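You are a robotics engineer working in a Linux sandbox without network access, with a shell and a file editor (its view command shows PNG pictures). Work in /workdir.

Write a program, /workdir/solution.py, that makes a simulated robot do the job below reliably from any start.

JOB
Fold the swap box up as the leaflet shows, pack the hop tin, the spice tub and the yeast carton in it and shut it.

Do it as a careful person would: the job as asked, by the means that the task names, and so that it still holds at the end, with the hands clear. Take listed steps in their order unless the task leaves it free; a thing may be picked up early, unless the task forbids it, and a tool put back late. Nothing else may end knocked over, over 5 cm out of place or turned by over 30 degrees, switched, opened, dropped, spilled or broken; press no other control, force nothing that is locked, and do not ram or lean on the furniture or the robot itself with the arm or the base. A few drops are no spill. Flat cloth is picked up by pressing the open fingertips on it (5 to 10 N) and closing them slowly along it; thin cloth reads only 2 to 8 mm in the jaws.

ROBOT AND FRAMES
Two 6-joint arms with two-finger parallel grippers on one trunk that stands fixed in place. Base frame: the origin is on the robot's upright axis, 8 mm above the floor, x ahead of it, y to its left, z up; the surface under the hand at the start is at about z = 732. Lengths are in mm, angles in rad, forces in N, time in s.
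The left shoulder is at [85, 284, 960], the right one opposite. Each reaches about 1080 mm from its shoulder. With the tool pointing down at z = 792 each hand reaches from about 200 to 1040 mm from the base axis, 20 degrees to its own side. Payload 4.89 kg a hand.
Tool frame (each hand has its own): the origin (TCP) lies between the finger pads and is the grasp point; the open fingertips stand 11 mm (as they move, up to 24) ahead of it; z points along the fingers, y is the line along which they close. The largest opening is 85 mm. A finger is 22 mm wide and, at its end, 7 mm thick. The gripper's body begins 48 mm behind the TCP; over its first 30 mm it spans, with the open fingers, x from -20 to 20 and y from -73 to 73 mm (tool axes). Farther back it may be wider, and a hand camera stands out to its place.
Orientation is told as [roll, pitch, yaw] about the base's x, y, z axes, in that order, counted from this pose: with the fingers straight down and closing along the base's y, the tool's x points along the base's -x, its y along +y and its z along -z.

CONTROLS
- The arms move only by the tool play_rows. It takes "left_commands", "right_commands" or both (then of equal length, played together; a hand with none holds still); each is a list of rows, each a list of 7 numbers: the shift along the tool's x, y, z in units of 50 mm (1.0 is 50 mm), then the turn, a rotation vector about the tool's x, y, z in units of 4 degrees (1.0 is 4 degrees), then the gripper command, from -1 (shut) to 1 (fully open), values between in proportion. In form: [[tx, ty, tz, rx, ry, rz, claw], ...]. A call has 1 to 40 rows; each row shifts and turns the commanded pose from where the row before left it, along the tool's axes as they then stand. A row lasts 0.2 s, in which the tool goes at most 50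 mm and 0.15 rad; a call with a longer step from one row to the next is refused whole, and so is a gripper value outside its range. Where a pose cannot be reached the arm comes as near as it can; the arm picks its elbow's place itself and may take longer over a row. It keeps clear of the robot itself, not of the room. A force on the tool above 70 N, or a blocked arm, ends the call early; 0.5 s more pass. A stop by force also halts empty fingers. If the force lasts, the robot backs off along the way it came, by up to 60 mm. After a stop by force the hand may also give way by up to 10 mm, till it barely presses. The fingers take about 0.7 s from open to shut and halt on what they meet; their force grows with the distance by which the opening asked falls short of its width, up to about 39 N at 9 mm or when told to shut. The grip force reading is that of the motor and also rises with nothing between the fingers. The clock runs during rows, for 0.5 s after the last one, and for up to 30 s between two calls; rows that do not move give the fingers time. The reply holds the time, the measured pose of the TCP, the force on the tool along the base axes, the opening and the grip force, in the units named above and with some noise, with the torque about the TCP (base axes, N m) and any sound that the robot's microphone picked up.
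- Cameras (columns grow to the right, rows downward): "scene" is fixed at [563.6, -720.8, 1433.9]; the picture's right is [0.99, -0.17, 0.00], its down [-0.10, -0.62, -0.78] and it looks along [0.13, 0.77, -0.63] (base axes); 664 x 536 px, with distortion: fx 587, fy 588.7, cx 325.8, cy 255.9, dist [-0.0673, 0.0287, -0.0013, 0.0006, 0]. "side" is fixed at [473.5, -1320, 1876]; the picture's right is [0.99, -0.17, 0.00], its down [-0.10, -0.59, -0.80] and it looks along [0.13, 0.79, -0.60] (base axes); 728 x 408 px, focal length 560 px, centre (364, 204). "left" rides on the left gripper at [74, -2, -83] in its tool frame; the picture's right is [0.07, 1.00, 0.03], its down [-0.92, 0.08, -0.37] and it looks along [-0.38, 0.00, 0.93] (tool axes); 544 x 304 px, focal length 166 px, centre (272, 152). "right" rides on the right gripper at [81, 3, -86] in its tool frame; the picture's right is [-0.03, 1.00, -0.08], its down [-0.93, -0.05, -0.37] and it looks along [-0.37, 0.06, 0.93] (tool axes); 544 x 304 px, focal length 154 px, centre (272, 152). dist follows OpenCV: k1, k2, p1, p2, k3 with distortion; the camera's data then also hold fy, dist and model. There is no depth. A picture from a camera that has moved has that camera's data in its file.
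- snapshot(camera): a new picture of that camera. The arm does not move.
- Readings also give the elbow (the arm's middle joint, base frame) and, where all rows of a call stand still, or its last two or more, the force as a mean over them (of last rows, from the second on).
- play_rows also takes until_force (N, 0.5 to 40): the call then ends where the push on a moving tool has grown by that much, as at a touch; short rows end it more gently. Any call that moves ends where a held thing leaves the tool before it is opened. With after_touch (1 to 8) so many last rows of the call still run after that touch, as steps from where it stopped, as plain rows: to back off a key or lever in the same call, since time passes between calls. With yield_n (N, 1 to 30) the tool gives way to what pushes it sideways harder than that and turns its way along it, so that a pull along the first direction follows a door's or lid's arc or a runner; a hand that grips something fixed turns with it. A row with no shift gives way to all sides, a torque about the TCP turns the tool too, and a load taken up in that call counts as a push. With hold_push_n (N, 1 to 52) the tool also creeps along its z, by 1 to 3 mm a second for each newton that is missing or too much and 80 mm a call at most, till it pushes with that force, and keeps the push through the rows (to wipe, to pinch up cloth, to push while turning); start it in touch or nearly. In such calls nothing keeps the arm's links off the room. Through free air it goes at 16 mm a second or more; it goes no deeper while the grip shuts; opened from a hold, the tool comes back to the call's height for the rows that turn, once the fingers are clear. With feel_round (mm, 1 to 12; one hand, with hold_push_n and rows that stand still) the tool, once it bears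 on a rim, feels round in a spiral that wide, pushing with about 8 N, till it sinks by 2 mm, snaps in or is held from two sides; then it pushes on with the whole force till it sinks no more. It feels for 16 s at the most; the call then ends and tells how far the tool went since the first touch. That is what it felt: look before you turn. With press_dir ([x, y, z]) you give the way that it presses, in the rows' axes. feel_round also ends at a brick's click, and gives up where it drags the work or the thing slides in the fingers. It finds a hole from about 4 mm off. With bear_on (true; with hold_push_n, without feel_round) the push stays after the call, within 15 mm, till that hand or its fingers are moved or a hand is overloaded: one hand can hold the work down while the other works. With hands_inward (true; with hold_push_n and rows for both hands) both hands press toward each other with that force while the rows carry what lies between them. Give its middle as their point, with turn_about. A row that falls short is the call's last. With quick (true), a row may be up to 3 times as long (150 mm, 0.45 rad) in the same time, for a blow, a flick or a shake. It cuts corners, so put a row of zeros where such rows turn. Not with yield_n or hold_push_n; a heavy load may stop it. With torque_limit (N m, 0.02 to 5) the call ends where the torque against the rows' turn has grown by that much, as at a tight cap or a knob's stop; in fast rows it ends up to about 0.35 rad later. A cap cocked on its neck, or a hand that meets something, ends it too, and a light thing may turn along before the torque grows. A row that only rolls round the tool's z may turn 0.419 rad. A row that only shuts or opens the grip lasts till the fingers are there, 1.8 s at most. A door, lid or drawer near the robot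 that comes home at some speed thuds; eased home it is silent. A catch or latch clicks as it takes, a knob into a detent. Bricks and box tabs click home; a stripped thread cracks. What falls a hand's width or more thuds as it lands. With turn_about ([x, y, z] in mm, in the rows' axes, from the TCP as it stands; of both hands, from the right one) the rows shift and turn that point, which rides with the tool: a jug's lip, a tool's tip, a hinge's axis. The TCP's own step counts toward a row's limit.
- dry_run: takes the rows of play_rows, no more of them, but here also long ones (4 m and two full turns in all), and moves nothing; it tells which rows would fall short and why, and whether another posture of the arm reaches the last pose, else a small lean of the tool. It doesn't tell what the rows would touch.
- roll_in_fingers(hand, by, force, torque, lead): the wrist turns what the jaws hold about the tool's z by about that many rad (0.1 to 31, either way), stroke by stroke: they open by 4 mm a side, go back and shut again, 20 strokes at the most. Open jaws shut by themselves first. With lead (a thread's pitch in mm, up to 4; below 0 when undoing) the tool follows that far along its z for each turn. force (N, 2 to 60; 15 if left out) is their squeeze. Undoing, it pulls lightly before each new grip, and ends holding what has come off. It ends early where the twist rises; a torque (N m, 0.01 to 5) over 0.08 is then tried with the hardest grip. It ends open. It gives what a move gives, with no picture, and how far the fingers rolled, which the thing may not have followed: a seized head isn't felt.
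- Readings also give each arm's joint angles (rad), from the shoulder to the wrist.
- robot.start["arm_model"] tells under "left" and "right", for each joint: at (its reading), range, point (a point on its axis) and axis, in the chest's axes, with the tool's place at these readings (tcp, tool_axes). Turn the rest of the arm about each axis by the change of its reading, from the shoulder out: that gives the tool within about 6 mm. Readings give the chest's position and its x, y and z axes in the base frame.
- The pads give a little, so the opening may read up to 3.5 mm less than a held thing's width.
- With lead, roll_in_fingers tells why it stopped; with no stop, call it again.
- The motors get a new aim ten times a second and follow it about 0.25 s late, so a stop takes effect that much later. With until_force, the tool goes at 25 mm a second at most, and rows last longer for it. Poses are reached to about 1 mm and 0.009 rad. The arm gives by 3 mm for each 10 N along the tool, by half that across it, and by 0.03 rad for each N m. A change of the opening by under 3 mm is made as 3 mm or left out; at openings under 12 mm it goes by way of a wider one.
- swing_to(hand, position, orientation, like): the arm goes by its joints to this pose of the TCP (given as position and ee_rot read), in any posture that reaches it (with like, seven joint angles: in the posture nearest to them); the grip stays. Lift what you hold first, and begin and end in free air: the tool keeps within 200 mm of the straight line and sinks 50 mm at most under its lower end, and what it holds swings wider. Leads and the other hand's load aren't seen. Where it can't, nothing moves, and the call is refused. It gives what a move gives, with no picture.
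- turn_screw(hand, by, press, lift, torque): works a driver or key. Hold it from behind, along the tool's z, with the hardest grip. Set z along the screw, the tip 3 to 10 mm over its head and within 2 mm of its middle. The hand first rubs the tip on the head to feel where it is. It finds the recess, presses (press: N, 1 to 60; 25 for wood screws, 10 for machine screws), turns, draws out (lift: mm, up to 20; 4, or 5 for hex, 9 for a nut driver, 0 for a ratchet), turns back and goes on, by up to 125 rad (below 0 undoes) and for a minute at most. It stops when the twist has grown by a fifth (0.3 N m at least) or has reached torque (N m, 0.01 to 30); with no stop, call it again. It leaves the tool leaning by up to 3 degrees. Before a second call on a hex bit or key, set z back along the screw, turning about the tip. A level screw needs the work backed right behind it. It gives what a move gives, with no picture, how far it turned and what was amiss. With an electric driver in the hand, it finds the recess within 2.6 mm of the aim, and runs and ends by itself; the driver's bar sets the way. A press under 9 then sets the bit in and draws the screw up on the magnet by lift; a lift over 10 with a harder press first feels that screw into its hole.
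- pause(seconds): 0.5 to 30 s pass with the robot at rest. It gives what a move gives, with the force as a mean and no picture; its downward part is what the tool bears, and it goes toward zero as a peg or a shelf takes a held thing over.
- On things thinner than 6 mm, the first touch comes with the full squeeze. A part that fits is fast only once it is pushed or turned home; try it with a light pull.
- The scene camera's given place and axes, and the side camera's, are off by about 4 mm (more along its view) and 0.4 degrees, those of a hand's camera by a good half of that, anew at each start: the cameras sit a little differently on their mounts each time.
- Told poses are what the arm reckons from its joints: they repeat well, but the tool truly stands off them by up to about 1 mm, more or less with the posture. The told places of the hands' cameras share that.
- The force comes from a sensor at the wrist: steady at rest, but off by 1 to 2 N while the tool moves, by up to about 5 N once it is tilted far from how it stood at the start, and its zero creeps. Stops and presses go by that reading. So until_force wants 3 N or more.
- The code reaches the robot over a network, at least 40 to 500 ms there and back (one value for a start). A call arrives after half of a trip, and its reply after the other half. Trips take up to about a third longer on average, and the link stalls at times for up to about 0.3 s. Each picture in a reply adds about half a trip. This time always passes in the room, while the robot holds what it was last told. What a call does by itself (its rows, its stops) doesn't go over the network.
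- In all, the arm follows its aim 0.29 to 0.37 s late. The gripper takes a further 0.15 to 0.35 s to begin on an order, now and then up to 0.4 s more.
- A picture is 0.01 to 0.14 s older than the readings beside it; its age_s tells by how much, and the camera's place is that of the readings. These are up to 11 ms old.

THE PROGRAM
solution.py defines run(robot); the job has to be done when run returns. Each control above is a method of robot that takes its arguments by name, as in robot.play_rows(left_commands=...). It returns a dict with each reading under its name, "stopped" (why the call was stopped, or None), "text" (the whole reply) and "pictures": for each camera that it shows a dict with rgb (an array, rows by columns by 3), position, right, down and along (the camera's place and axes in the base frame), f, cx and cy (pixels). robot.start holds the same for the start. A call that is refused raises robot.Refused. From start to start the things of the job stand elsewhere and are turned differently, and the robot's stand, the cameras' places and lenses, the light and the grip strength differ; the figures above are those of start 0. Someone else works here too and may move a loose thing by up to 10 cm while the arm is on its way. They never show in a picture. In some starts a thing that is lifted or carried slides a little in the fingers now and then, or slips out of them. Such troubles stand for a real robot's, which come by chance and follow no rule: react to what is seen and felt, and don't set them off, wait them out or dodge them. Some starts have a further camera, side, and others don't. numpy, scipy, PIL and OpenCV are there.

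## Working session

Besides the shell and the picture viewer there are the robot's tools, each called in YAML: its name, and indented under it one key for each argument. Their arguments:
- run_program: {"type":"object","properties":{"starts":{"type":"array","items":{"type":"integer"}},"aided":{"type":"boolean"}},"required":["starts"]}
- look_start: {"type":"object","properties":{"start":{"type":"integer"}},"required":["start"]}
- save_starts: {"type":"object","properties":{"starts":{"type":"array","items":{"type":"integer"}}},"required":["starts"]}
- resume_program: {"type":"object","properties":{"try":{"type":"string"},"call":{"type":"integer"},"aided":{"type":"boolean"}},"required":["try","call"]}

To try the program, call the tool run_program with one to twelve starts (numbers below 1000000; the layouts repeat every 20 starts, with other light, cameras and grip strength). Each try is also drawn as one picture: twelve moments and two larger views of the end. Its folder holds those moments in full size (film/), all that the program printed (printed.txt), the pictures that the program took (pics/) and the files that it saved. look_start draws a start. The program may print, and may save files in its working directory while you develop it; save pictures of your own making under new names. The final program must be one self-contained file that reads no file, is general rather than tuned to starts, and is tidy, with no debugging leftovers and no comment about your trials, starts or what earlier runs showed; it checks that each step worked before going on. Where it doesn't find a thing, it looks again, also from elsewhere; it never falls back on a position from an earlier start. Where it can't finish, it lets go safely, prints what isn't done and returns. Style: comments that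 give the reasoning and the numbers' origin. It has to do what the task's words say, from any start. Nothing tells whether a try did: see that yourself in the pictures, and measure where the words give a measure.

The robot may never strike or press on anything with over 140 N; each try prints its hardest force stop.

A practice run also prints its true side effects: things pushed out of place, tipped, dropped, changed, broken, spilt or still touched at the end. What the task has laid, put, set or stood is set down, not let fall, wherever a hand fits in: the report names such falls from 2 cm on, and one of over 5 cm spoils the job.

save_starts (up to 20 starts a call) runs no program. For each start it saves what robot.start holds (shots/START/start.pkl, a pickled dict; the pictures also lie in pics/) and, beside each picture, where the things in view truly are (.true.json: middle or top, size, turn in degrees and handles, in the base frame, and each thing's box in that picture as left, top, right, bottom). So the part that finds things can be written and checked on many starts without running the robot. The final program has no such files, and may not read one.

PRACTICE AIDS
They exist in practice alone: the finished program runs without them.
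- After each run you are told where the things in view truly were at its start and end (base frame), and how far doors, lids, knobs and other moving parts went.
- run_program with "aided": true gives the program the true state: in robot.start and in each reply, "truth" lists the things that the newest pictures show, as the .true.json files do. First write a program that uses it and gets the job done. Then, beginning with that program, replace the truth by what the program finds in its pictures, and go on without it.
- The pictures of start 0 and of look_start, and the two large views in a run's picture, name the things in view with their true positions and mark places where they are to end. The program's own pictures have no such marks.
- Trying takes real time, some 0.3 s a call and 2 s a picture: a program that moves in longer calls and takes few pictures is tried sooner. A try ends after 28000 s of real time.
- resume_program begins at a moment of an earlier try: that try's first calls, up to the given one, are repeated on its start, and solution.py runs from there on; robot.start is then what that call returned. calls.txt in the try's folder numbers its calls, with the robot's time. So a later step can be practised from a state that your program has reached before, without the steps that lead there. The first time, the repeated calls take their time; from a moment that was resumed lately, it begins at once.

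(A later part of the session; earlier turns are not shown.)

View /workdir/pics/scenes0.png

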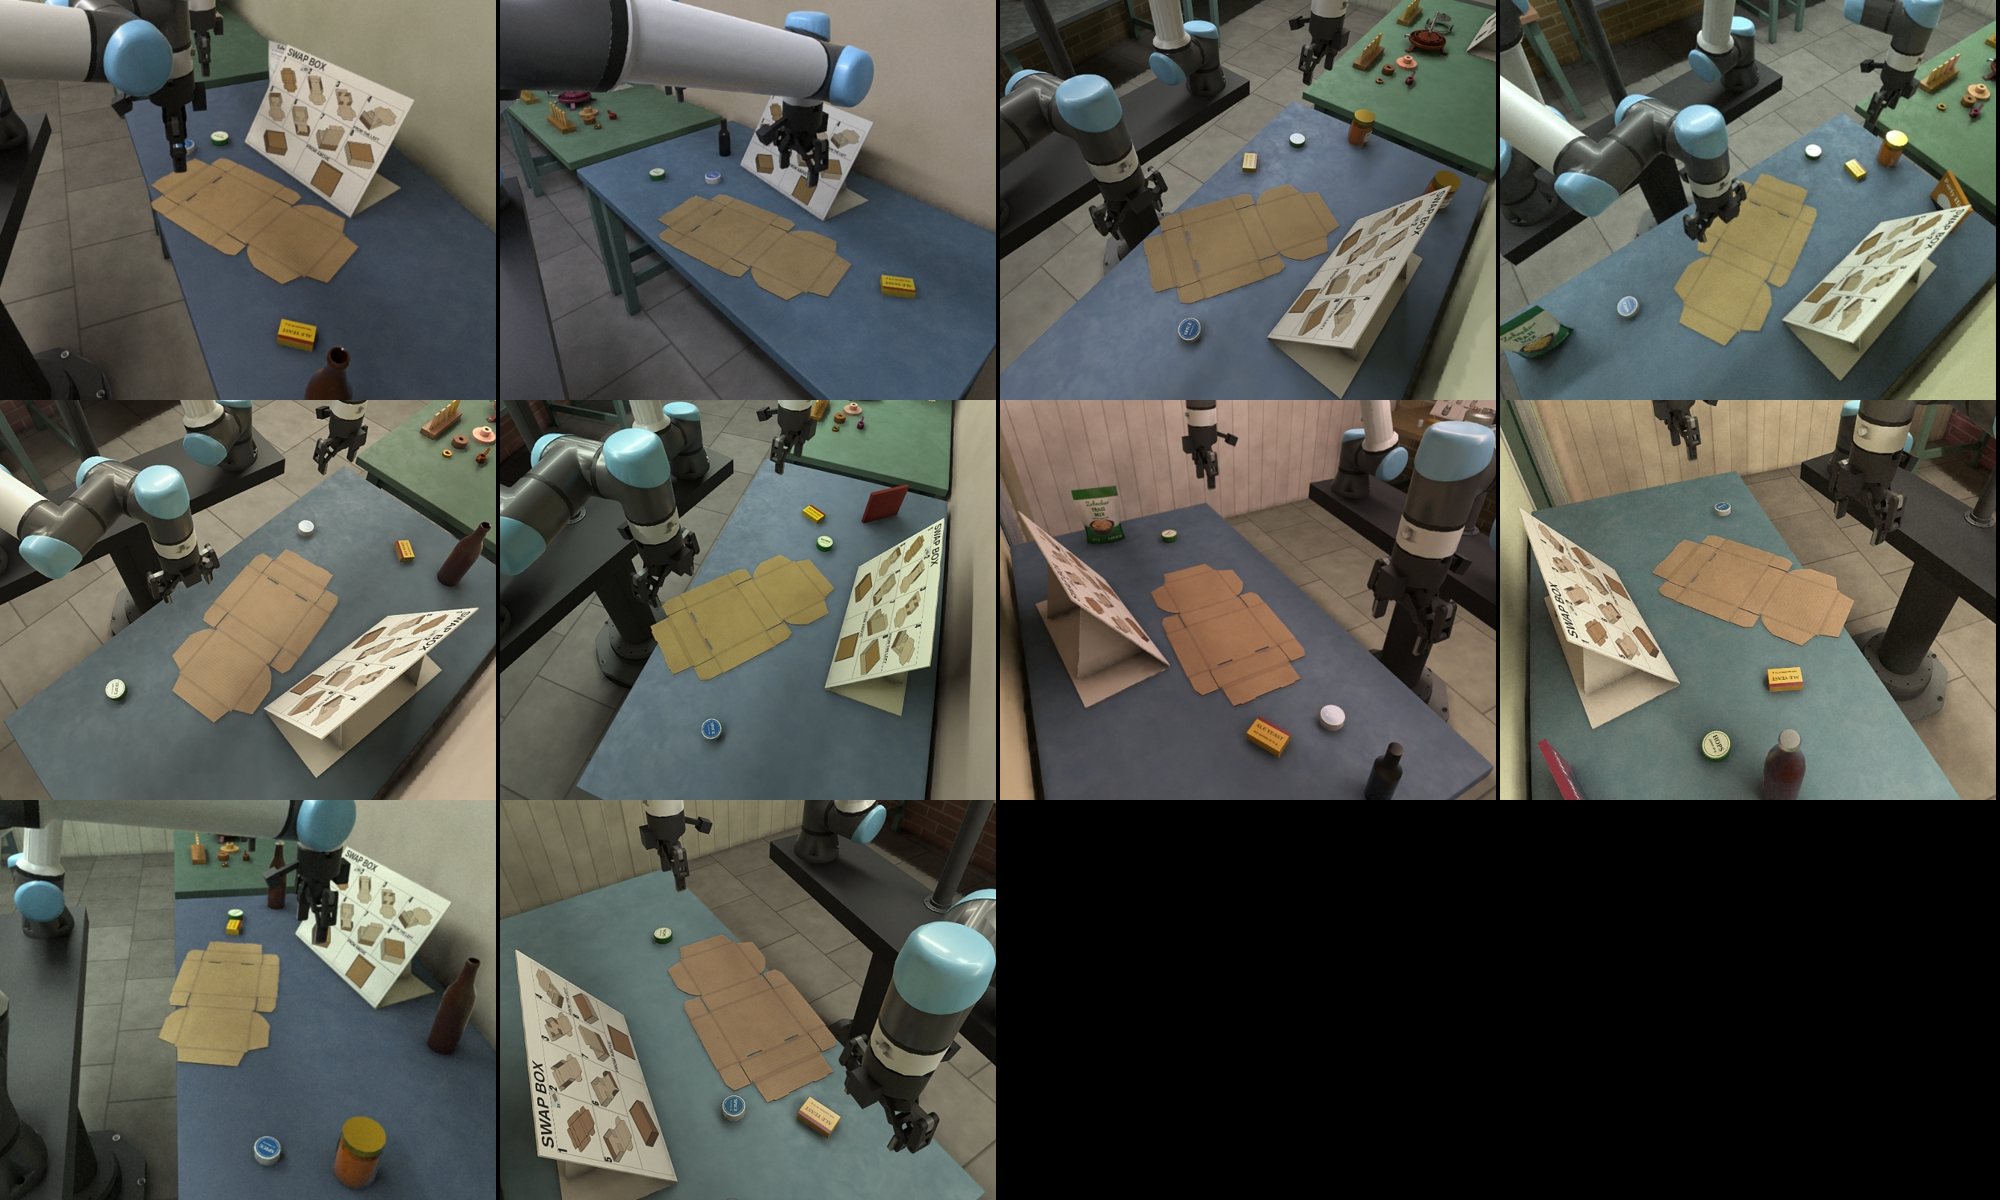

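View /workdir/pics/scenes1.png

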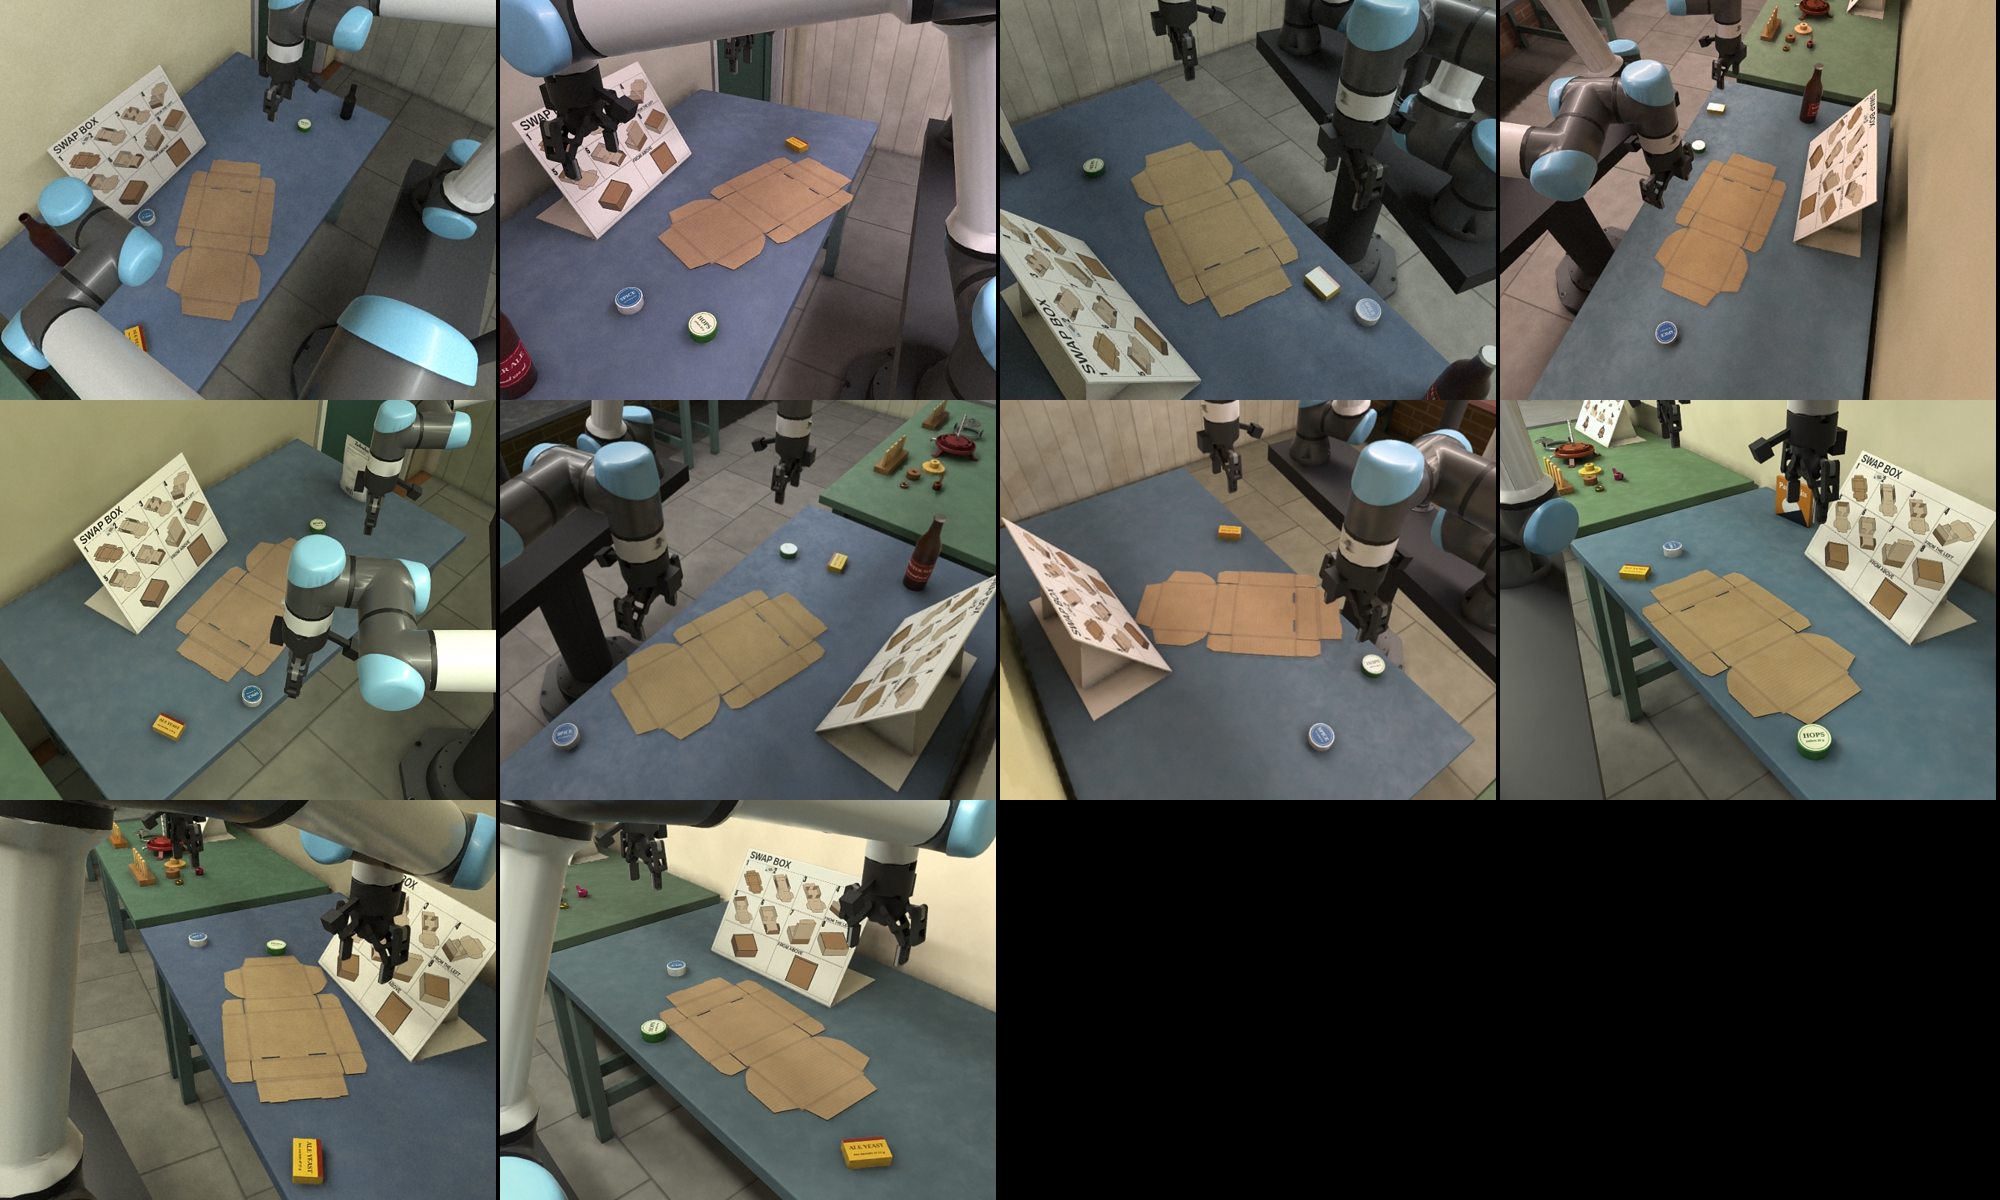

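```bash
cd /workdir && python3 -c "import mujoco; print(mujoco.__version__)"; python3 -c "
import importlib.metadata as m
print(sorted((d.metadata['Name'],d.version) for d in m.distributions()))"
python3 -c "
from PIL import Image
im=Image.open('shots/17/pics/000_scene.png').crop((400,60,664,340)); im=im.resize((im.width*4,im.height*4),Image.LANCZOS); im.save('pics/leaf17.png')
im=Image.open('shots/19/pics/000_scene.png').crop((200,50,520,440)); im=im.resize((im.width*3,im.height*3),Image.LANCZOS); im.save('pics/leaf19.png')
"
```

```text
3.10.0
[('PyOpenGL', '3.1.10'), ('absl-py', '2.2.2'), ('etils', '1.12.0'), ('fsspec', '2024.12.0'), ('glfw', '2.10.0'), ('importlib_resources', '6.4.4'), ('mujoco', '3.10.0'), ('numpy', '2.3.5'), ('opencv-python-headless', '4.12.0.88'), ('pillow', '12.3.0'), ('scipy', '1.16.1'), ('typing_extensions', '4.15.0'), ('zipp', '3.21.0')]
```

View /workdir/pics/leaf17.png

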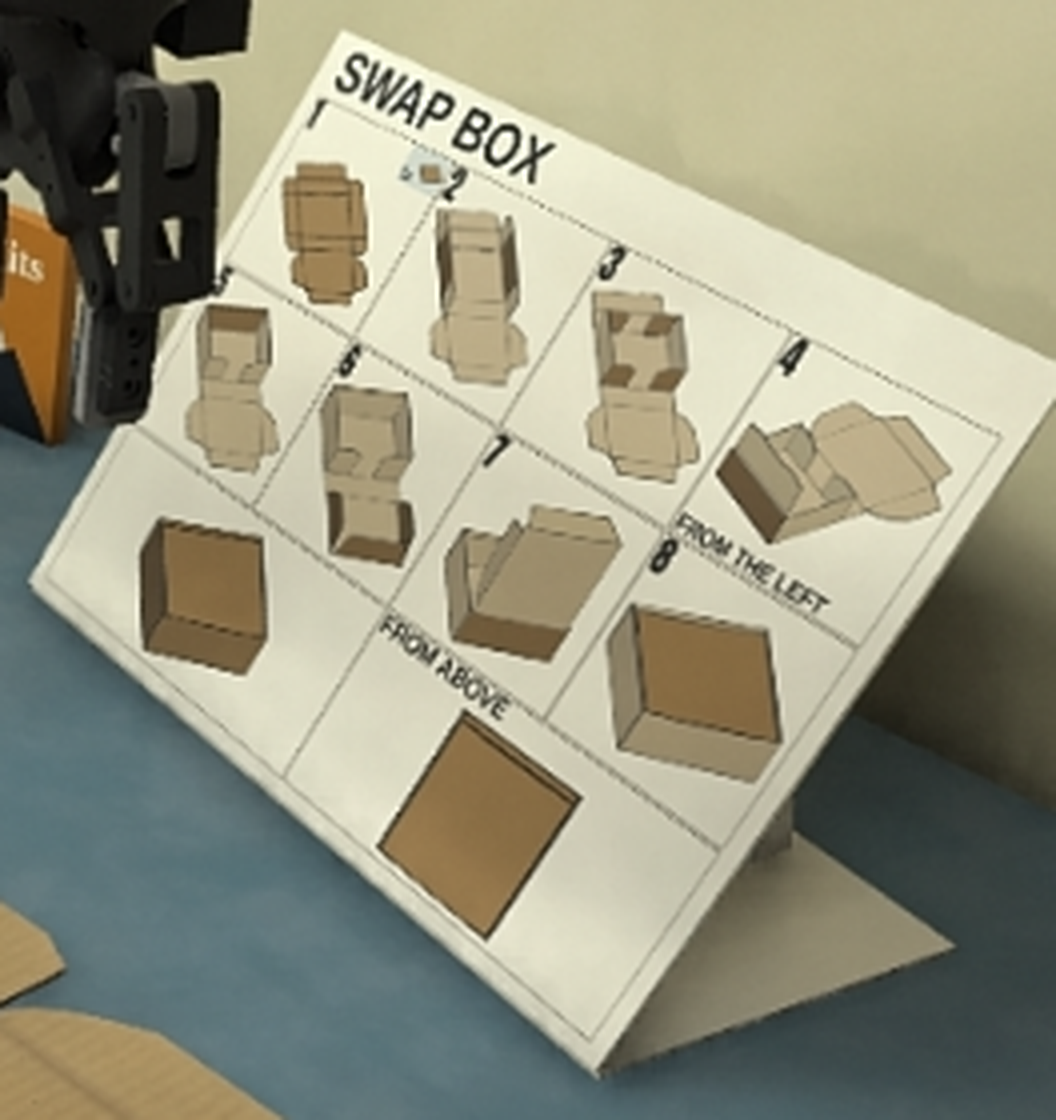

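View /workdir/pics/leaf19.png

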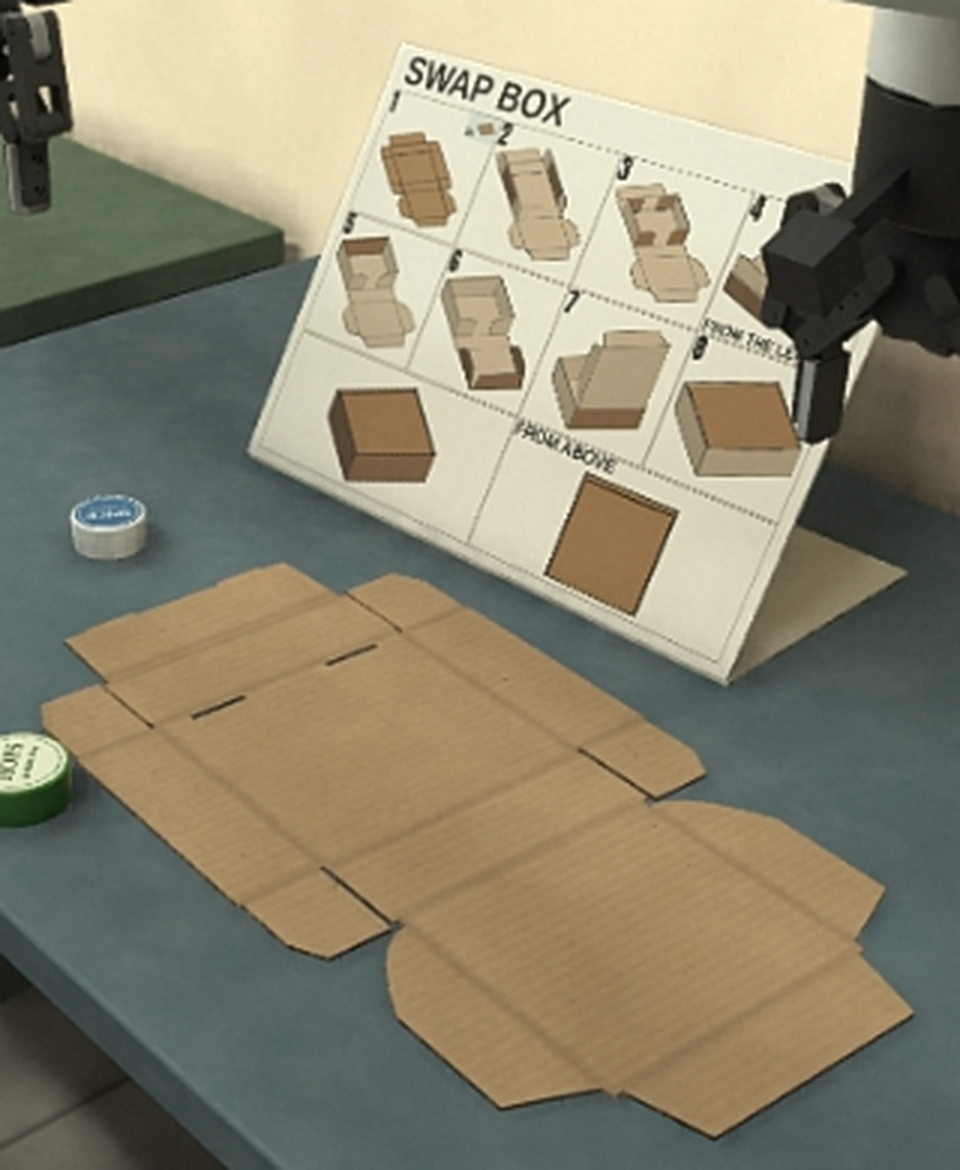

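```bash
cd /workdir && cat > geo.py <<'E'
import json,glob,pickle,numpy as np,collections
acc=collections.defaultdict(list)
for s in range(20):
    th={}
    for f in glob.glob(f'shots/{s}/pics/*.true.json'):
        for t in json.load(open(f))['things']: th[t['name']]=t
    b=th['swap box']; a=np.radians(b['yaw']); R=np.array([[np.cos(a),-np.sin(a),0],[np.sin(a),np.cos(a),0],[0,0,1]]); c=np.array(b['centre'])
    for n,t in th.items():
        if 'moves' in t:
            acc[n].append(np.r_[R.T@(np.array(t['centre'])-c),R.T@(np.array(t['pivot'])-c),R.T@np.array(t['axis']),R.T@(np.array(t.get('handles',[c])[0])-c),t['shut_open'],t['now']])
np.set_printoptions(precision=1,suppress=True,linewidth=200)
for n,v in sorted(acc.items()):
    v=np.array(v); print(n.ljust(26),len(v),v.mean(0)); print(' '*30,v.std(0))
E
python3 geo.py
```

```text
swap box back wall         17 [  0.1 108.4   0.    0.1  81.7   0.    1.   -0.    0.    0.    0.    0.   90.    0.    0. ]
                               [0.6 0.4 0.  0.6 0.4 0.  0.  0.  0.  0.  0.  0.  0.  0.  0. ]
swap box front wall        16 [   0.  -108.1    0.    -0.1  -81.5    0.    -1.     0.     0.     0.     0.     0.    90.     0.     0. ]
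                               [0.6 0.3 0.  0.6 0.4 0.  0.  0.  0.  0.  0.  0.  0.  0.  0. ]
swap box inner wall        19 [  -0.2 -167.6    0.    -0.1 -141.3    0.    -1.     0.     0.    -0.1 -185.5    0.    90.     0.     0. ]
                               [0.9 0.3 0.  0.7 0.3 0.  0.  0.  0.  1.  0.4 0.  0.  0.  0. ]
swap box left back ear     12 [-112.9  107.7    0.  -113.8   78.4    0.     1.    -0.     0.  -102.4  130.3    0.    90.     0.     0. ]
                               [0.5 0.6 0.  0.3 0.6 0.  0.  0.  0.  0.6 0.5 0.  0.  0.  0. ]
swap box left front ear    9 [-112.9 -107.3    0.  -114.1  -77.9    0.    -1.    -0.     0.  -102.5 -130.1    0.    90.     0.     0. ]
                               [0.5 0.7 0.  0.4 0.7 0.  0.  0.  0.  0.8 0.7 0.  0.  0.  0. ]
swap box left lid wing     17 [-102.3  214.8    0.   -81.8  211.5    0.     0.     1.     0.  -118.8  227.2    0.    90.     0.     0. ]
                               [0.8 0.6 0.  0.9 0.4 0.  0.  0.  0.  0.8 0.6 0.  0.  0.  0. ]
swap box left side         9 [-113.2   -0.1    0.   -86.6   -0.     0.    -0.     1.     0.     0.     0.     0.    90.     0.     0. ]
                               [0.3 0.9 0.  0.5 0.6 0.  0.  0.  0.  0.  0.  0.  0.  0.  0. ]
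swap box lid               17 [  0.2 211.4   0.   -0.  134.6   0.    1.   -0.    0.    0.    0.    0.   90.    0.    0. ]
                               [1.1 0.4 0.  0.7 0.3 0.  0.  0.  0.  0.  0.  0.  0.  0.  0. ]
swap box lid flap          16 [ -0.  309.8   0.   -0.2 287.7   0.    1.    0.    0.    0.  324.7   0.   90.    0.    0. ]
                               [1.3 0.4 0.  1.2 0.3 0.  0.  0.  0.  1.3 0.4 0.  0.  0.  0. ]
swap box right back ear    16 [113.1 107.5   0.  113.8  78.2   0.    1.   -0.    0.  108.8 130.3   0.   90.    0.    0. ]
                               [0.6 0.5 0.  0.6 0.4 0.  0.  0.  0.  0.7 0.6 0.  0.  0.  0. ]
swap box right front ear   14 [ 113.  -107.4    0.   113.9  -78.     0.    -1.     0.     0.   108.7 -130.1    0.    90.     0.     0. ]
                               [0.6 0.5 0.  0.5 0.5 0.  0.  0.  0.  0.8 0.7 0.  0.  0.  0. ]
swap box right lid wing    16 [102.5 214.6   0.   82.  211.3   0.   -0.   -1.    0.  119.  227.1   0.   90.    0.    0. ]
                               [1.1 0.6 0.  1.1 0.5 0.  0.  0.  0.  1.2 0.5 0.  0.  0.  0. ]
swap box right side        13 [113.    0.    0.   86.4   0.2   0.   -0.   -1.    0.    0.    0.    0.   90.    0.    0. ]
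                               [0.2 0.6 0.  0.4 0.4 0.  0.  0.  0.  0.  0.  0.  0.  0.  0. ]
swap box wall top          17 [  -0.  -138.1    0.    -0.1 -134.4    0.    -1.     0.     0.     0.     0.     0.    90.     0.     0. ]
                               [0.7 0.3 0.  0.7 0.4 0.  0.  0.  0.  0.  0.  0.  0.  0.  0. ]
```

```bash
mkdir -p /workdir/dev && cd /workdir && cat > dev/lib0.py <<'E'
import time, pickle
import numpy as np
from scipy.spatial.transform import Rotation as Rot
np.set_printoptions(precision=1, suppress=True, linewidth=200)
DOWN = np.diag([-1.0, 1.0, -1.0])
def rx(d): return Rot.from_euler('x', d, degrees=True).as_matrix()
def ry(d): return Rot.from_euler('y', d, degrees=True).as_matrix()
def rz(d): return Rot.from_euler('z', d, degrees=True).as_matrix()
V = lambda *a: np.array(a, float)

class Rig:
    def __init__(s, robot):
        s.r = robot; s.last = robot.start
        s.grip = {h: robot.start[h + '_opening'] for h in ('left', 'right')}
        s.cmd = {h: s.pose(h) for h in ('left', 'right')}
        s.truth = {}
        s.note(robot.start)
    def note(s, rep):
        if 'left_position' in rep: s.last = rep
        tr = rep.get('truth') or []
        if isinstance(tr, dict): tr = tr.get('things', [])
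        s.fresh = {t['name'] for t in tr}
        for t in tr: s.truth[t['name']] = t
    def pose(s, h):
        return np.array(s.last[h + '_position']), Rot.from_euler('xyz', s.last[h + '_ee_rot']).as_matrix() @ DOWN
    def force(s, h): return np.array(s.last[h + '_force'])
    def play(s, paths, **kw):
        args = {}
        for h, path in paths.items():
            p, R = s.cmd[h]; rows = []
            for q, Q, g in path:
                rows.append([*(R.T @ (q - p) / 50), *(Rot.from_matrix(R.T @ Q).as_rotvec() / np.radians(4)), float(np.clip(g / 42.5 - 1, -1, 1))])
                p, R = q, Q
            args[h + '_commands'] = [[float(x) for x in r] for r in rows]
            s.cmd[h] = (p, R); s.grip[h] = g
        rep = s.r.play_rows(**args, **kw); s.note(rep)
        if rep['stopped'] or 'hold_push_n' in kw or 'until_force' in kw:
            for h in paths: s.cmd[h] = s.pose(h)
        if rep['stopped']: print('  stopped:', rep['stopped'])
        return rep
    def move(s, step=40, turn=0.12, n=1, **goals):
        kw = {k: goals.pop(k) for k in list(goals) if k not in ('left', 'right')}
        G = {}
        for h, g in goals.items():
            g = list(g) + [None] * (3 - len(g))
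            p, R = s.cmd[h]
            q = p if g[0] is None else np.array(g[0], float); Q = R if g[1] is None else g[1]
            rv = Rot.from_matrix(R.T @ Q).as_rotvec()
            G[h] = (p, R, q, rv, s.grip[h] if g[2] is None else g[2])
            n = max(n, int(np.ceil(np.linalg.norm(q - p) / step)), int(np.ceil(np.linalg.norm(rv) / turn)))
        paths = {h: [(p + (q - p) * t, R @ Rot.from_rotvec(rv * t).as_matrix(), g) for t in np.arange(1, n + 1) / n] for h, (p, R, q, rv, g) in G.items()}
        for i in range(0, n, 40):
            rep = s.play({h: P[i:i + 40] for h, P in paths.items()}, **kw)
            if rep['stopped']: break
        return rep
    def angles(s):
        return ' '.join(f"{''.join(w[0] for w in n[9:].split())}={t['now']:.0f}{'' if n in s.fresh else '?'}" for n, t in sorted(s.truth.items()) if 'now' in t and n.startswith('swap'))
    def show(s, tag, h=None):
        b = s.truth.get('swap box', {})
        print(tag, 't=%.1f' % s.last['time_s'], *[f"{k[0]}:{s.pose(k)[0]} e{s.pose(k)[0]-s.cmd[k][0]} F{s.force(k)} o{s.last[k+'_opening']}" for k in ([h] if h else ['left', 'right'])], '| box', b.get('centre'), b.get('yaw'), b.get('tilt'), s.angles())
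E
cat > dev/e1.py <<'E'
def run(robot):
    g = Rig(robot)
    print([a for a in dir(robot) if not a.startswith('_')])
    print(type(robot.start.get('truth')), len(robot.start.get('truth')))
    b = g.truth['swap box']; c = np.array(b['centre']); B = rz(b['yaw'])
    t0 = time.time()
    rep = g.move(left=(c + V(60, 60, 110), DOWN @ np.eye(3), 0), right=(c + V(0, -330, 200), DOWN, 0))
    print(time.time() - t0, rep['text'], list(rep), list(rep['pictures']))
    g.show('a')
    t0 = time.time()
    rep = robot.snapshot(camera='left'); g.note(rep)
    print(time.time() - t0, rep['text'], list(rep), list(rep['pictures']))
    rep = g.move(left=(c + V(0, 0, 40), DOWN, 0))
    g.show('b')
    rep = g.move(left=(c + V(0, 0, 0), DOWN, 0), step=2, until_force=4)
    print(rep['text'])
    g.show('touch')
    rep = robot.pause(seconds=1); g.note(rep); g.show('pause'); print(rep['text'])
    g.move(left=(g.cmd['left'][0] + V(0, 0, -2),)); g.show('-2')
    g.move(left=(g.cmd['left'][0] + V(0, 0, 0),)); g.show('0')
    g.move(left=(g.cmd['left'][0] + V(0, 0, -2),)); g.show('-2')
    g.move(right=(g.cmd['right'][0] + V(0, 0, -2),)); g.show('r')
    rep = robot.snapshot(camera='scene'); g.note(rep)
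    g.move(left=(g.cmd['left'][0] + V(0, 0, 50),)); g.show('+50')
    g.move(left=(c + V(0, 330, 200),), right=(c + V(60, -210, 100),)); g.show('r')
    rep = robot.snapshot(camera='right'); g.note(rep)
    g.move(right=(c + V(170, -20, 160), ry(-35) @ DOWN, 85)); g.show('r')
    rep = robot.snapshot(camera='right'); g.note(rep)
    rep = robot.snapshot(camera='scene'); g.note(rep)
E
cat dev/lib0.py dev/e1.py > solution.py
```

```text
(no output)
```

run_program:
  starts: [9]
  aided: true

```text
start 9: the program ran to its end; ended at 24 s after 16 calls; force stops 0; side effects: none; picture: runs/002_start9/film.png
truly, at the start (base frame, mm): swap box middle [573.0, 107.0, 744.0], turned 180.0 degrees; hop tin middle [662.0, -287.0, 752.0], turned 64.0 degrees; swap box inside top [573.0, 105.0, 745.0], turned 180.0 degrees; spice tub middle [723.0, 284.0, 754.0], turned 62.0 degrees; yeast carton middle [584.0, 375.0, 753.0], turned -66.0 degrees; swap box left lid wing middle [675.0, -108.0, 744.0], turned to 0.0 degrees (shut 90.0, open 0.0); winter ale bottle middle [835.0, 510.0, 858.0], turned 62.0 degrees; swap box lid flap middle [572.0, -203.0, 744.0], turned to 0.0 degrees (shut 90.0, open 0.0); swap box lid middle [572.0, -105.0, 744.0], turned to 0.0 degrees (shut 90.0, open 0.0); swap box left back ear middle [686.0, -1.0, 744.0], turned to 0.0 degrees (shut 90.0, open 0.0); swap box back wall middle [573.0, -2.0, 744.0], turned to -0.0 degrees (shut 90.0, open 0.0); swap box right lid wing middle [470.0, -107.0, 744.0], turned to 0.0 degrees (shut 90.0, open 0.0); swap box inner wall middle [574.0, 274.0, 744.0], turned to -0.0 degrees (shut 90.0, open 0.0); swap box wall top middle [574.0, 245.0, 744.0], turned to -0.0 degrees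 (shut 90.0, open 0.0); swap box right back ear middle [460.0, 0.0, 744.0], turned to 0.0 degrees (shut 90.0, open 0.0); swap box front wall middle [574.0, 215.0, 744.0], turned to -0.0 degrees (shut 90.0, open 0.0)
truly, at the end (base frame, mm): swap box middle [573.0, 107.0, 744.0], turned 180.0 degrees; hop tin middle [662.0, -287.0, 752.0], turned 64.0 degrees; swap box inside top [573.0, 105.0, 745.0], turned 180.0 degrees; spice tub middle [723.0, 284.0, 754.0], turned 62.0 degrees; yeast carton middle [584.0, 375.0, 753.0], turned -66.0 degrees; swap box left side middle [686.0, 106.0, 744.0], turned to 0.0 degrees (shut 90.0, open 0.0); swap box left back ear middle [686.0, -1.0, 744.0], turned to 0.0 degrees (shut 90.0, open 0.0); swap box left front ear middle [687.0, 214.0, 744.0], turned to -0.0 degrees (shut 90.0, open 0.0); leaflet middle [957.0, 147.0, 875.0], turned -94.0 degrees; swap box back wall middle [573.0, -2.0, 744.0], turned to 0.0 degrees (shut 90.0, open 0.0); swap box inner wall middle [574.0, 274.0, 744.0], turned to 0.0 degrees (shut 90.0, open 0.0); swap box left lid wing middle [675.0, -108.0, 744.0], turned to 0.0 degrees (shut 90.0, open 0.0); swap box front wall middle [574.0, 215.0, 744.0], turned to -0.0 degrees (shut 90.0, open 0.0); swap box wall top middle [574.0, 245.0, 744.0], turned to 0.0 degrees (shut 90.0, open 0.0); winter ale bottle middle [835.0, 510.0, 858.0], turned 62.0 degrees; swap box lid middle [572.0, -105.0, 744.0], turned to -0.0 degrees (shut 90.0, open 0.0)
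truly, parts that move: swap box left lid wing turns from 90 (shut) to 0 (open) degrees: 0 at the start, 0 to 0 on the way, 0 at the end; swap box lid flap turns from 90 (shut) to 0 (open) degrees: 0 at the start, 0 to 0 on the way, -0 at the end; swap box lid turns from 90 (shut) to 0 (open) degrees: 0 at the start, 0 to 0 on the way, -0 at the end; swap box left back ear turns from 90 (shut) to 0 (open) degrees: 0 at the start, 0 to 0 on the way, 0 at the end; swap box back wall turns from 90 (shut) to 0 (open) degrees: -0 at the start, -0 to -0 on the way, 0 at the end; swap box right lid wing turns from 90 (shut) to 0 (open) degrees: 0 at the start, 0 to 0 on the way, 0 at the end; swap box inner wall turns from 90 (shut) to 0 (open) degrees: -0 at the start, -0 to -0 on the way, 0 at the end; swap box wall top turns from 90 (shut) to 0 (open) degrees: -0 at the start, -0 to -0 on the way, 0 at the end
=0
time_s: 9.8
left_position: [573.4, 107.1, 769.6]
left_ee_rot: [0.002, -0.003, 0.002]
left_force: [-0.3, 0.1, 0.3]
left_mean force: [-0.35, 0.13, 0.23]
left_moment: [0.0, -0.04, 0.01]
left_opening: 0.0
left_grip_force: 15.3
left_joint angles: [0.325, 0.588, 0.0, 1.862, 2.454, 1.574, 0.326]
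left_elbow: [281.0, 338.2, 1314.0]
right_position: [573.3, -222.6, 943.9]
right_ee_rot: [0.002, 0.0, 0.0]
right_force: [0.3, 0.4, -0.3]
right_mean force: [0.27, 0.28, 0.06]
right_moment: [-0.07, 0.06, -0.01]
right_opening: 0.0
right_grip_force: 20.1
right_joint angles: [0.12, 0.213, 0.0, 1.862, 2.075, 1.569, 0.12]
right_elbow: [148.9, -401.9, 1375.1]
chest position: [0.1, 0.1, 959.9]
chest axes: [[1.0, 0.0, 0.0], [0.0, 1.0, 0.0], [0.0, 0.0, 1.0]]
-2 t=11.0 l:[573.4 107.1 769.5] e[0. 0. 2.] F[-1.5  0.7  4.6] o0.0 r:[ 573.2 -222.5  944. ] e[0.2 0.5 0. ] F[0.3 0.3 0. ] o0.0 | box [573.0, 107.0, 744.0] 180.0 0 bw=0 fw=-0 iw=0 lbe=0 lfe=-0 llw=0? ls=-0 l=0? lf=0 rbe=0 rfe=-0 rlw=0? rs=-0 wt=0
0 t=12.3 l:[573.4 107.1 769.5] e[0. 0. 2.] F[-1.5  0.6  4.5] o0.0 r:[ 573.2 -222.5  944. ] e[0.2 0.5 0. ] F[0.  0.3 0.1] o0.0 | box [573.0, 107.0, 744.0] 180.0 0 bw=0 fw=-0 iw=0 lbe=0 lfe=-0 llw=0? ls=0 l=0? lf=0 rbe=0 rfe=-0 rlw=0? rs=0 wt=0
-2 t=13.5 l:[573.4 107.1 769.4] e[0.  0.  3.9] F[-2.9  1.3  9.4] o0.0 r:[ 573.1 -222.5  944.1] e[0.1 0.5 0.1] F[-0.2  0.3 -0.3] o0.0 | box [573.0, 107.0, 744.0] 180.0 0 bw=0 fw=-0 iw=0 lbe=0 lfe=-0 llw=0? ls=0 l=0? lf=-0 rbe=0 rfe=-0 rlw=0? rs=0 wt=-0
r t=14.8 l:[573.4 107.1 769.4] e[0.  0.  3.9] F[-2.7  1.5  9.6] o0.0 r:[ 573.2 -222.9  942.2] e[0.2 0.1 0.2] F[ 0.1 -0.3  0. ] o0.0 | box [573.0, 107.0, 744.0] 180.0 0 bw=0 fw=-0 iw=-0 lbe=0 lfe=-0 llw=0? ls=0 l=0? lf=-0 rbe=0 rfe=-0 rlw=0? rs=0 wt=-0
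+50 t=16.9 l:[573.2 107.4 815. ] e[-0.2  0.3 -0.5] F[-0.2  0.3 -0.2] o0.0 r:[ 573.4 -222.9  942.2] e[0.4 0.1 0.2] F[0.2 0.  0.2] o0.0 | box [573.0, 107.0, 744.0] 180.0 0 bw=0 fw=-0 iw=0 lbe=0 lfe=-0 llw=0? ls=0 l=0? lf=-0 rbe=0 rfe=-0 rlw=0? rs=0 wt=0
r t=19.7 l:[574.  437.5 943.5] e[ 1.   0.5 -0.5] F[-0.3 -0.1  0.1] o0.0 r:[ 633.8 -102.8  844.1] e[0.8 0.2 0.1] F[-0.1 -0.1 -0.1] o0.0 | box [573.0, 107.0, 744.0] 180.0 0 bw=0 fw=-0? iw=0 lbe=0 lfe=-0? llw=0 ls=0 l=-0 lf=-0 rbe=0 rfe=-0? rlw=0 rs=0 wt=0
r t=22.6 l:[574.2 437.6 943.6] e[ 1.2  0.6 -0.4] F[-0.3  0.1  0. ] o0.0 r:[742.9  87.2 904.4] e[-0.1  0.2  0.4] F[-0.4  0.4 -0.7] o85.2 | box [573.0, 107.0, 744.0] 180.0 0 bw=0 fw=-0 iw=0 lbe=0 lfe=-0 llw=0 ls=0 l=-0 lf=-0? rbe=0? rfe=-0? rlw=0? rs=0? wt=0
```

```bash
cd /workdir && ls -R runs | head -60; cat runs/002_start9/calls.txt; grep -v -E "^(right_|chest|left_)" runs/002_start9/printed.txt | cut -c1-400 | head -40
```

```text
runs:
002_start9

runs/002_start9:
calls.txt
film
film.png
pics
printed.txt
solution.py

runs/002_start9/film:
00_0s.png
01_8s.png
02_8s.png
03_14s.png
04_14s.png
05_15s.png
06_15s.png
07_23s.png
08_23s.png
09_24s.png
10_24s.png
11_24s.png

runs/002_start9/pics:
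000_left.json
000_left.png
000_right.json
000_right.png
000_scene.json
000_scene.png
000_side.json
000_side.png
002_left.json
002_left.png
012_scene.json
012_scene.png
015_right.json
015_right.png
018_right.json
018_right.png
019_scene.json
019_scene.png
1 2.7 s play_rows
2 3.1 s snapshot
3 5.0 s play_rows
4 7.9 s play_rows
5 9.8 s pause
6 11.0 s play_rows
7 12.3 s play_rows
8 13.5 s play_rows
9 14.8 s play_rows
10 15.2 s snapshot
11 16.9 s play_rows
12 19.7 s play_rows
13 20.1 s snapshot
14 22.6 s play_rows
15 22.9 s snapshot
16 23.5 s snapshot
['Refused', 'start']
<class 'list'> 16
2.3085877895355225 time_s: 2.7
left joints allow a turn about the tool's z of: [3.142, -2.793]
right joints allow a turn about the tool's z of: [2.793, -3.142]
a t=2.7 l:[633.1 167.1 854. ] e[0.1 0.1 0. ] F[-0.1 -0.2 -0.1] o0.0 r:[ 573.3 -222.9  944. ] e[0.3 0.1 0. ] F[0.1 0.1 0.1] o0.0 | box [573.0, 107.0, 744.0] 180.0 0 bw=-0 fw=-0 iw=-0 lbe=0 lfe=-0 llw=0? ls=-0 l=0 lf=0 rbe=0? rfe=-0 rlw=0? rs=-0 wt=-0
0.6683158874511719 taken ['stopped', 'text', 'taken', 'truth', 'pictures'] ['left']
b t=5.0 l:[573.1 107.  784.1] e[0.1 0.  0.1] F[-0.3  0.1 -0.2] o0.0 r:[ 573.3 -222.6  943.9] e[ 0.3  0.4 -0.1] F[0.4 0.1 0.3] o0.0 | box [573.0, 107.0, 744.0] 180.0 0 bw=-0 fw=-0 iw=-0 lbe=0 lfe=-0 llw=0? ls=-0 l=0? lf=0 rbe=0 rfe=-0 rlw=0? rs=-0 wt=-0
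  stopped: stopped in row 10 (left hand): the force on the tool changed by as much as was asked; the commanded pose now lies on the row's line, as far along as the tool got
time_s: 7.9
left joints allow a turn about the tool's z of: [3.316, -2.618]
stopped in row 10 (left hand): the force on the tool changed by as much as was asked; the commanded pose now lies on the row's line, as far along as the tool got
touch t=7.9 l:[573.4 107.1 769.5] e[0. 0. 0.] F[-0.1  0.   0.6] o0.0 r:[ 573.3 -222.6  943.9] e[ 0.3  0.4 -0.1] F[ 0.4  0.2 -0.2] o0.0 | box [573.0, 107.0, 744.0] 180.0 0 bw=0 fw=-0 iw=0 lbe=0 lfe=-0 llw=0? ls=0 l=0? lf=-0 rbe=0 rfe=-0 rlw=0? rs=0 wt=-0
pause t=9.8 l:[573.4 107.1 769.6] e[0.  0.  0.1] F[-0.3  0.1  0.3] o0.0 r:[ 573.3 -222.6  943.9] e[ 0.3  0.4 -0.1] F[ 0.3  0.4 -0.3] o0.0 | box [573.0, 107.0, 744.0] 180.0 0 bw=-0 fw=-0 iw=0 lbe=0 lfe=-0 llw=0? ls=-0 l=0? lf=0 rbe=0 rfe=-0 rlw=0? rs=-0 wt=0
time_s: 9.8
-2 t=11.0 l:[573.4 107.1 769.5] e[0. 0. 2.] F[-1.5  0.7  4.6] o0.0 r:[ 573.2 -222.5  944. ] e[0.2 0.5 0. ] F[0.3 0.3 0. ] o0.0 | box [573.0, 107.0, 744.0] 180.0 0 bw=0 fw=-0 iw=0 lbe=0 lfe=-0 llw=0? ls=-0 l=0? lf=0 rbe=0 rfe=-0 rlw=0? rs=-0 wt=0
0 t=12.3 l:[573.4 107.1 769.5] e[0. 0. 2.] F[-1.5  0.6  4.5] o0.0 r:[ 573.2 -222.5  944. ] e[0.2 0.5 0. ] F[0.  0.3 0.1] o0.0 | box [573.0, 107.0, 744.0] 180.0 0 bw=0 fw=-0 iw=0 lbe=0 lfe=-0 llw=0? ls=0 l=0? lf=0 rbe=0 rfe=-0 rlw=0? rs=0 wt=0
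-2 t=13.5 l:[573.4 107.1 769.4] e[0.  0.  3.9] F[-2.9  1.3  9.4] o0.0 r:[ 573.1 -222.5  944.1] e[0.1 0.5 0.1] F[-0.2  0.3 -0.3] o0.0 | box [573.0, 107.0, 744.0] 180.0 0 bw=0 fw=-0 iw=0 lbe=0 lfe=-0 llw=0? ls=0 l=0? lf=-0 rbe=0 rfe=-0 rlw=0? rs=0 wt=-0
r t=14.8 l:[573.4 107.1 769.4] e[0.  0.  3.9] F[-2.7  1.5  9.6] o0.0 r:[ 573.2 -222.9  942.2] e[0.2 0.1 0.2] F[ 0.1 -0.3  0. ] o0.0 | box [573.0, 107.0, 744.0] 180.0 0 bw=0 fw=-0 iw=-0 lbe=0 lfe=-0 llw=0? ls=0 l=0? lf=-0 rbe=0 rfe=-0 rlw=0? rs=0 wt=-0
+50 t=16.9 l:[573.2 107.4 815. ] e[-0.2  0.3 -0.5] F[-0.2  0.3 -0.2] o0.0 r:[ 573.4 -222.9  942.2] e[0.4 0.1 0.2] F[0.2 0.  0.2] o0.0 | box [573.0, 107.0, 744.0] 180.0 0 bw=0 fw=-0 iw=0 lbe=0 lfe=-0 llw=0? ls=0 l=0? lf=-0 rbe=0 rfe=-0 rlw=0? rs=0 wt=0
r t=19.7 l:[574.  437.5 943.5] e[ 1.   0.5 -0.5] F[-0.3 -0.1  0.1] o0.0 r:[ 633.8 -102.8  844.1] e[0.8 0.2 0.1] F[-0.1 -0.1 -0.1] o0.0 | box [573.0, 107.0, 744.0] 180.0 0 bw=0 fw=-0? iw=0 lbe=0 lfe=-0? llw=0 ls=0 l=-0 lf=-0 rbe=0 rfe=-0? rlw=0 rs=0 wt=0
r t=22.6 l:[574.2 437.6 943.6] e[ 1.2  0.6 -0.4] F[-0.3  0.1  0. ] o0.0 r:[742.9  87.2 904.4] e[-0.1  0.2  0.4] F[-0.4  0.4 -0.7] o85.2 | box [573.0, 107.0, 744.0] 180.0 0 bw=0 fw=-0 iw=0 lbe=0 lfe=-0 llw=0 ls=0 l=-0 lf=-0? rbe=0? rfe=-0? rlw=0? rs=0? wt=0
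```

```bash
cd /workdir && sed -n 3,24p runs/002_start9/printed.txt | cut -c1-600; cat > mont.py <<'E'
import sys
from PIL import Image
# usage: mont.py out cols scale file[:x0,y0,x1,y1] ...
out,cols,sc=sys.argv[1],int(sys.argv[2]),float(sys.argv[3])
ims=[]
for a in sys.argv[4:]:
    f,_,c=a.partition(':'); im=Image.open(f).convert('RGB')
    if c: im=im.crop(tuple(map(int,c.split(','))))
    ims.append(im.resize((int(im.width*sc),int(im.height*sc)),Image.LANCZOS))
w=max(i.width for i in ims);h=max(i.height for i in ims)
W=Image.new('RGB',(w*cols,h*((len(ims)+cols-1)//cols)))
for k,i in enumerate(ims): W.paste(i,((k%cols)*w,(k//cols)*h))
W.save(out)
E
cd runs/002_start9/pics; python3 /workdir/mont.py /workdir/pics/m.png 2 1.6 002_left.png 015_right.png 018_right.png 012_scene.png:120,100,664,404
```

```text
2.3085877895355225 time_s: 2.7
left_position: [633.1, 167.1, 854.0]
left_ee_rot: [0.003, -0.003, 0.002]
left_force: [-0.1, -0.2, -0.1]
left_moment: [0.02, -0.03, 0.01]
left_opening: 0.0
left_grip_force: 19.8
left_joint angles: [0.201, 0.492, 0.0, 1.735, 2.229, 1.576, 0.204]
left_elbow: [254.9, 372.9, 1335.0]
right_position: [573.3, -222.9, 944.0]
right_ee_rot: [0.002, 0.0, 0.0]
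right_force: [0.1, 0.1, 0.1]
right_moment: [-0.04, 0.04, -0.01]
right_opening: 0.0
right_grip_force: 19.7
right_joint angles: [0.119, 0.213, 0.0, 1.862, 2.075, 1.569, 0.12]
right_elbow: [148.0, -402.1, 1374.9]
left joints allow a turn about the tool's z of: [3.142, -2.793]
right joints allow a turn about the tool's z of: [2.793, -3.142]
chest position: [0.1, -0.0, 959.9]
chest axes: [[1.0, -0.0001, 0.0], [0.0001, 1.0, 0.0001], [0.0, -0.0001, 1.0]] ['stopped', 'text', 'time_s', 'left_position', 'left_ee_rot', 'left_force', 'left_moment', 'left_opening', 'left_grip_force', 'left_joint angles', 'left_elbow', 'right_position', 'right_ee_rot', 'right_force', 'right_moment', 'right_opening', 'right_grip_force', 'right_joint angles', 'right_elbow', "left joints allow a turn about the tool's z of", "right joints allow a turn about the tool's z of", 'chest position', 'chest axes', 'truth', 'pictures'] []
a t=2.7 l:[633.1 167.1 854. ] e[0.1 0.1 0. ] F[-0.1 -0.2 -0.1] o0.0 r:[ 573.3 -222.9  944. ] e[0.3 0.1 0. ] F[0.1 0.1 0.1] o0.0 | box [573.0, 107.0, 744.0] 180.0 0 bw=-0 fw=-0 iw=-0 lbe=0 lfe=-0 llw=0? ls=-0 l=0 lf=0 rbe=0? rfe=-0 rlw=0? rs=-0 wt=-0
```

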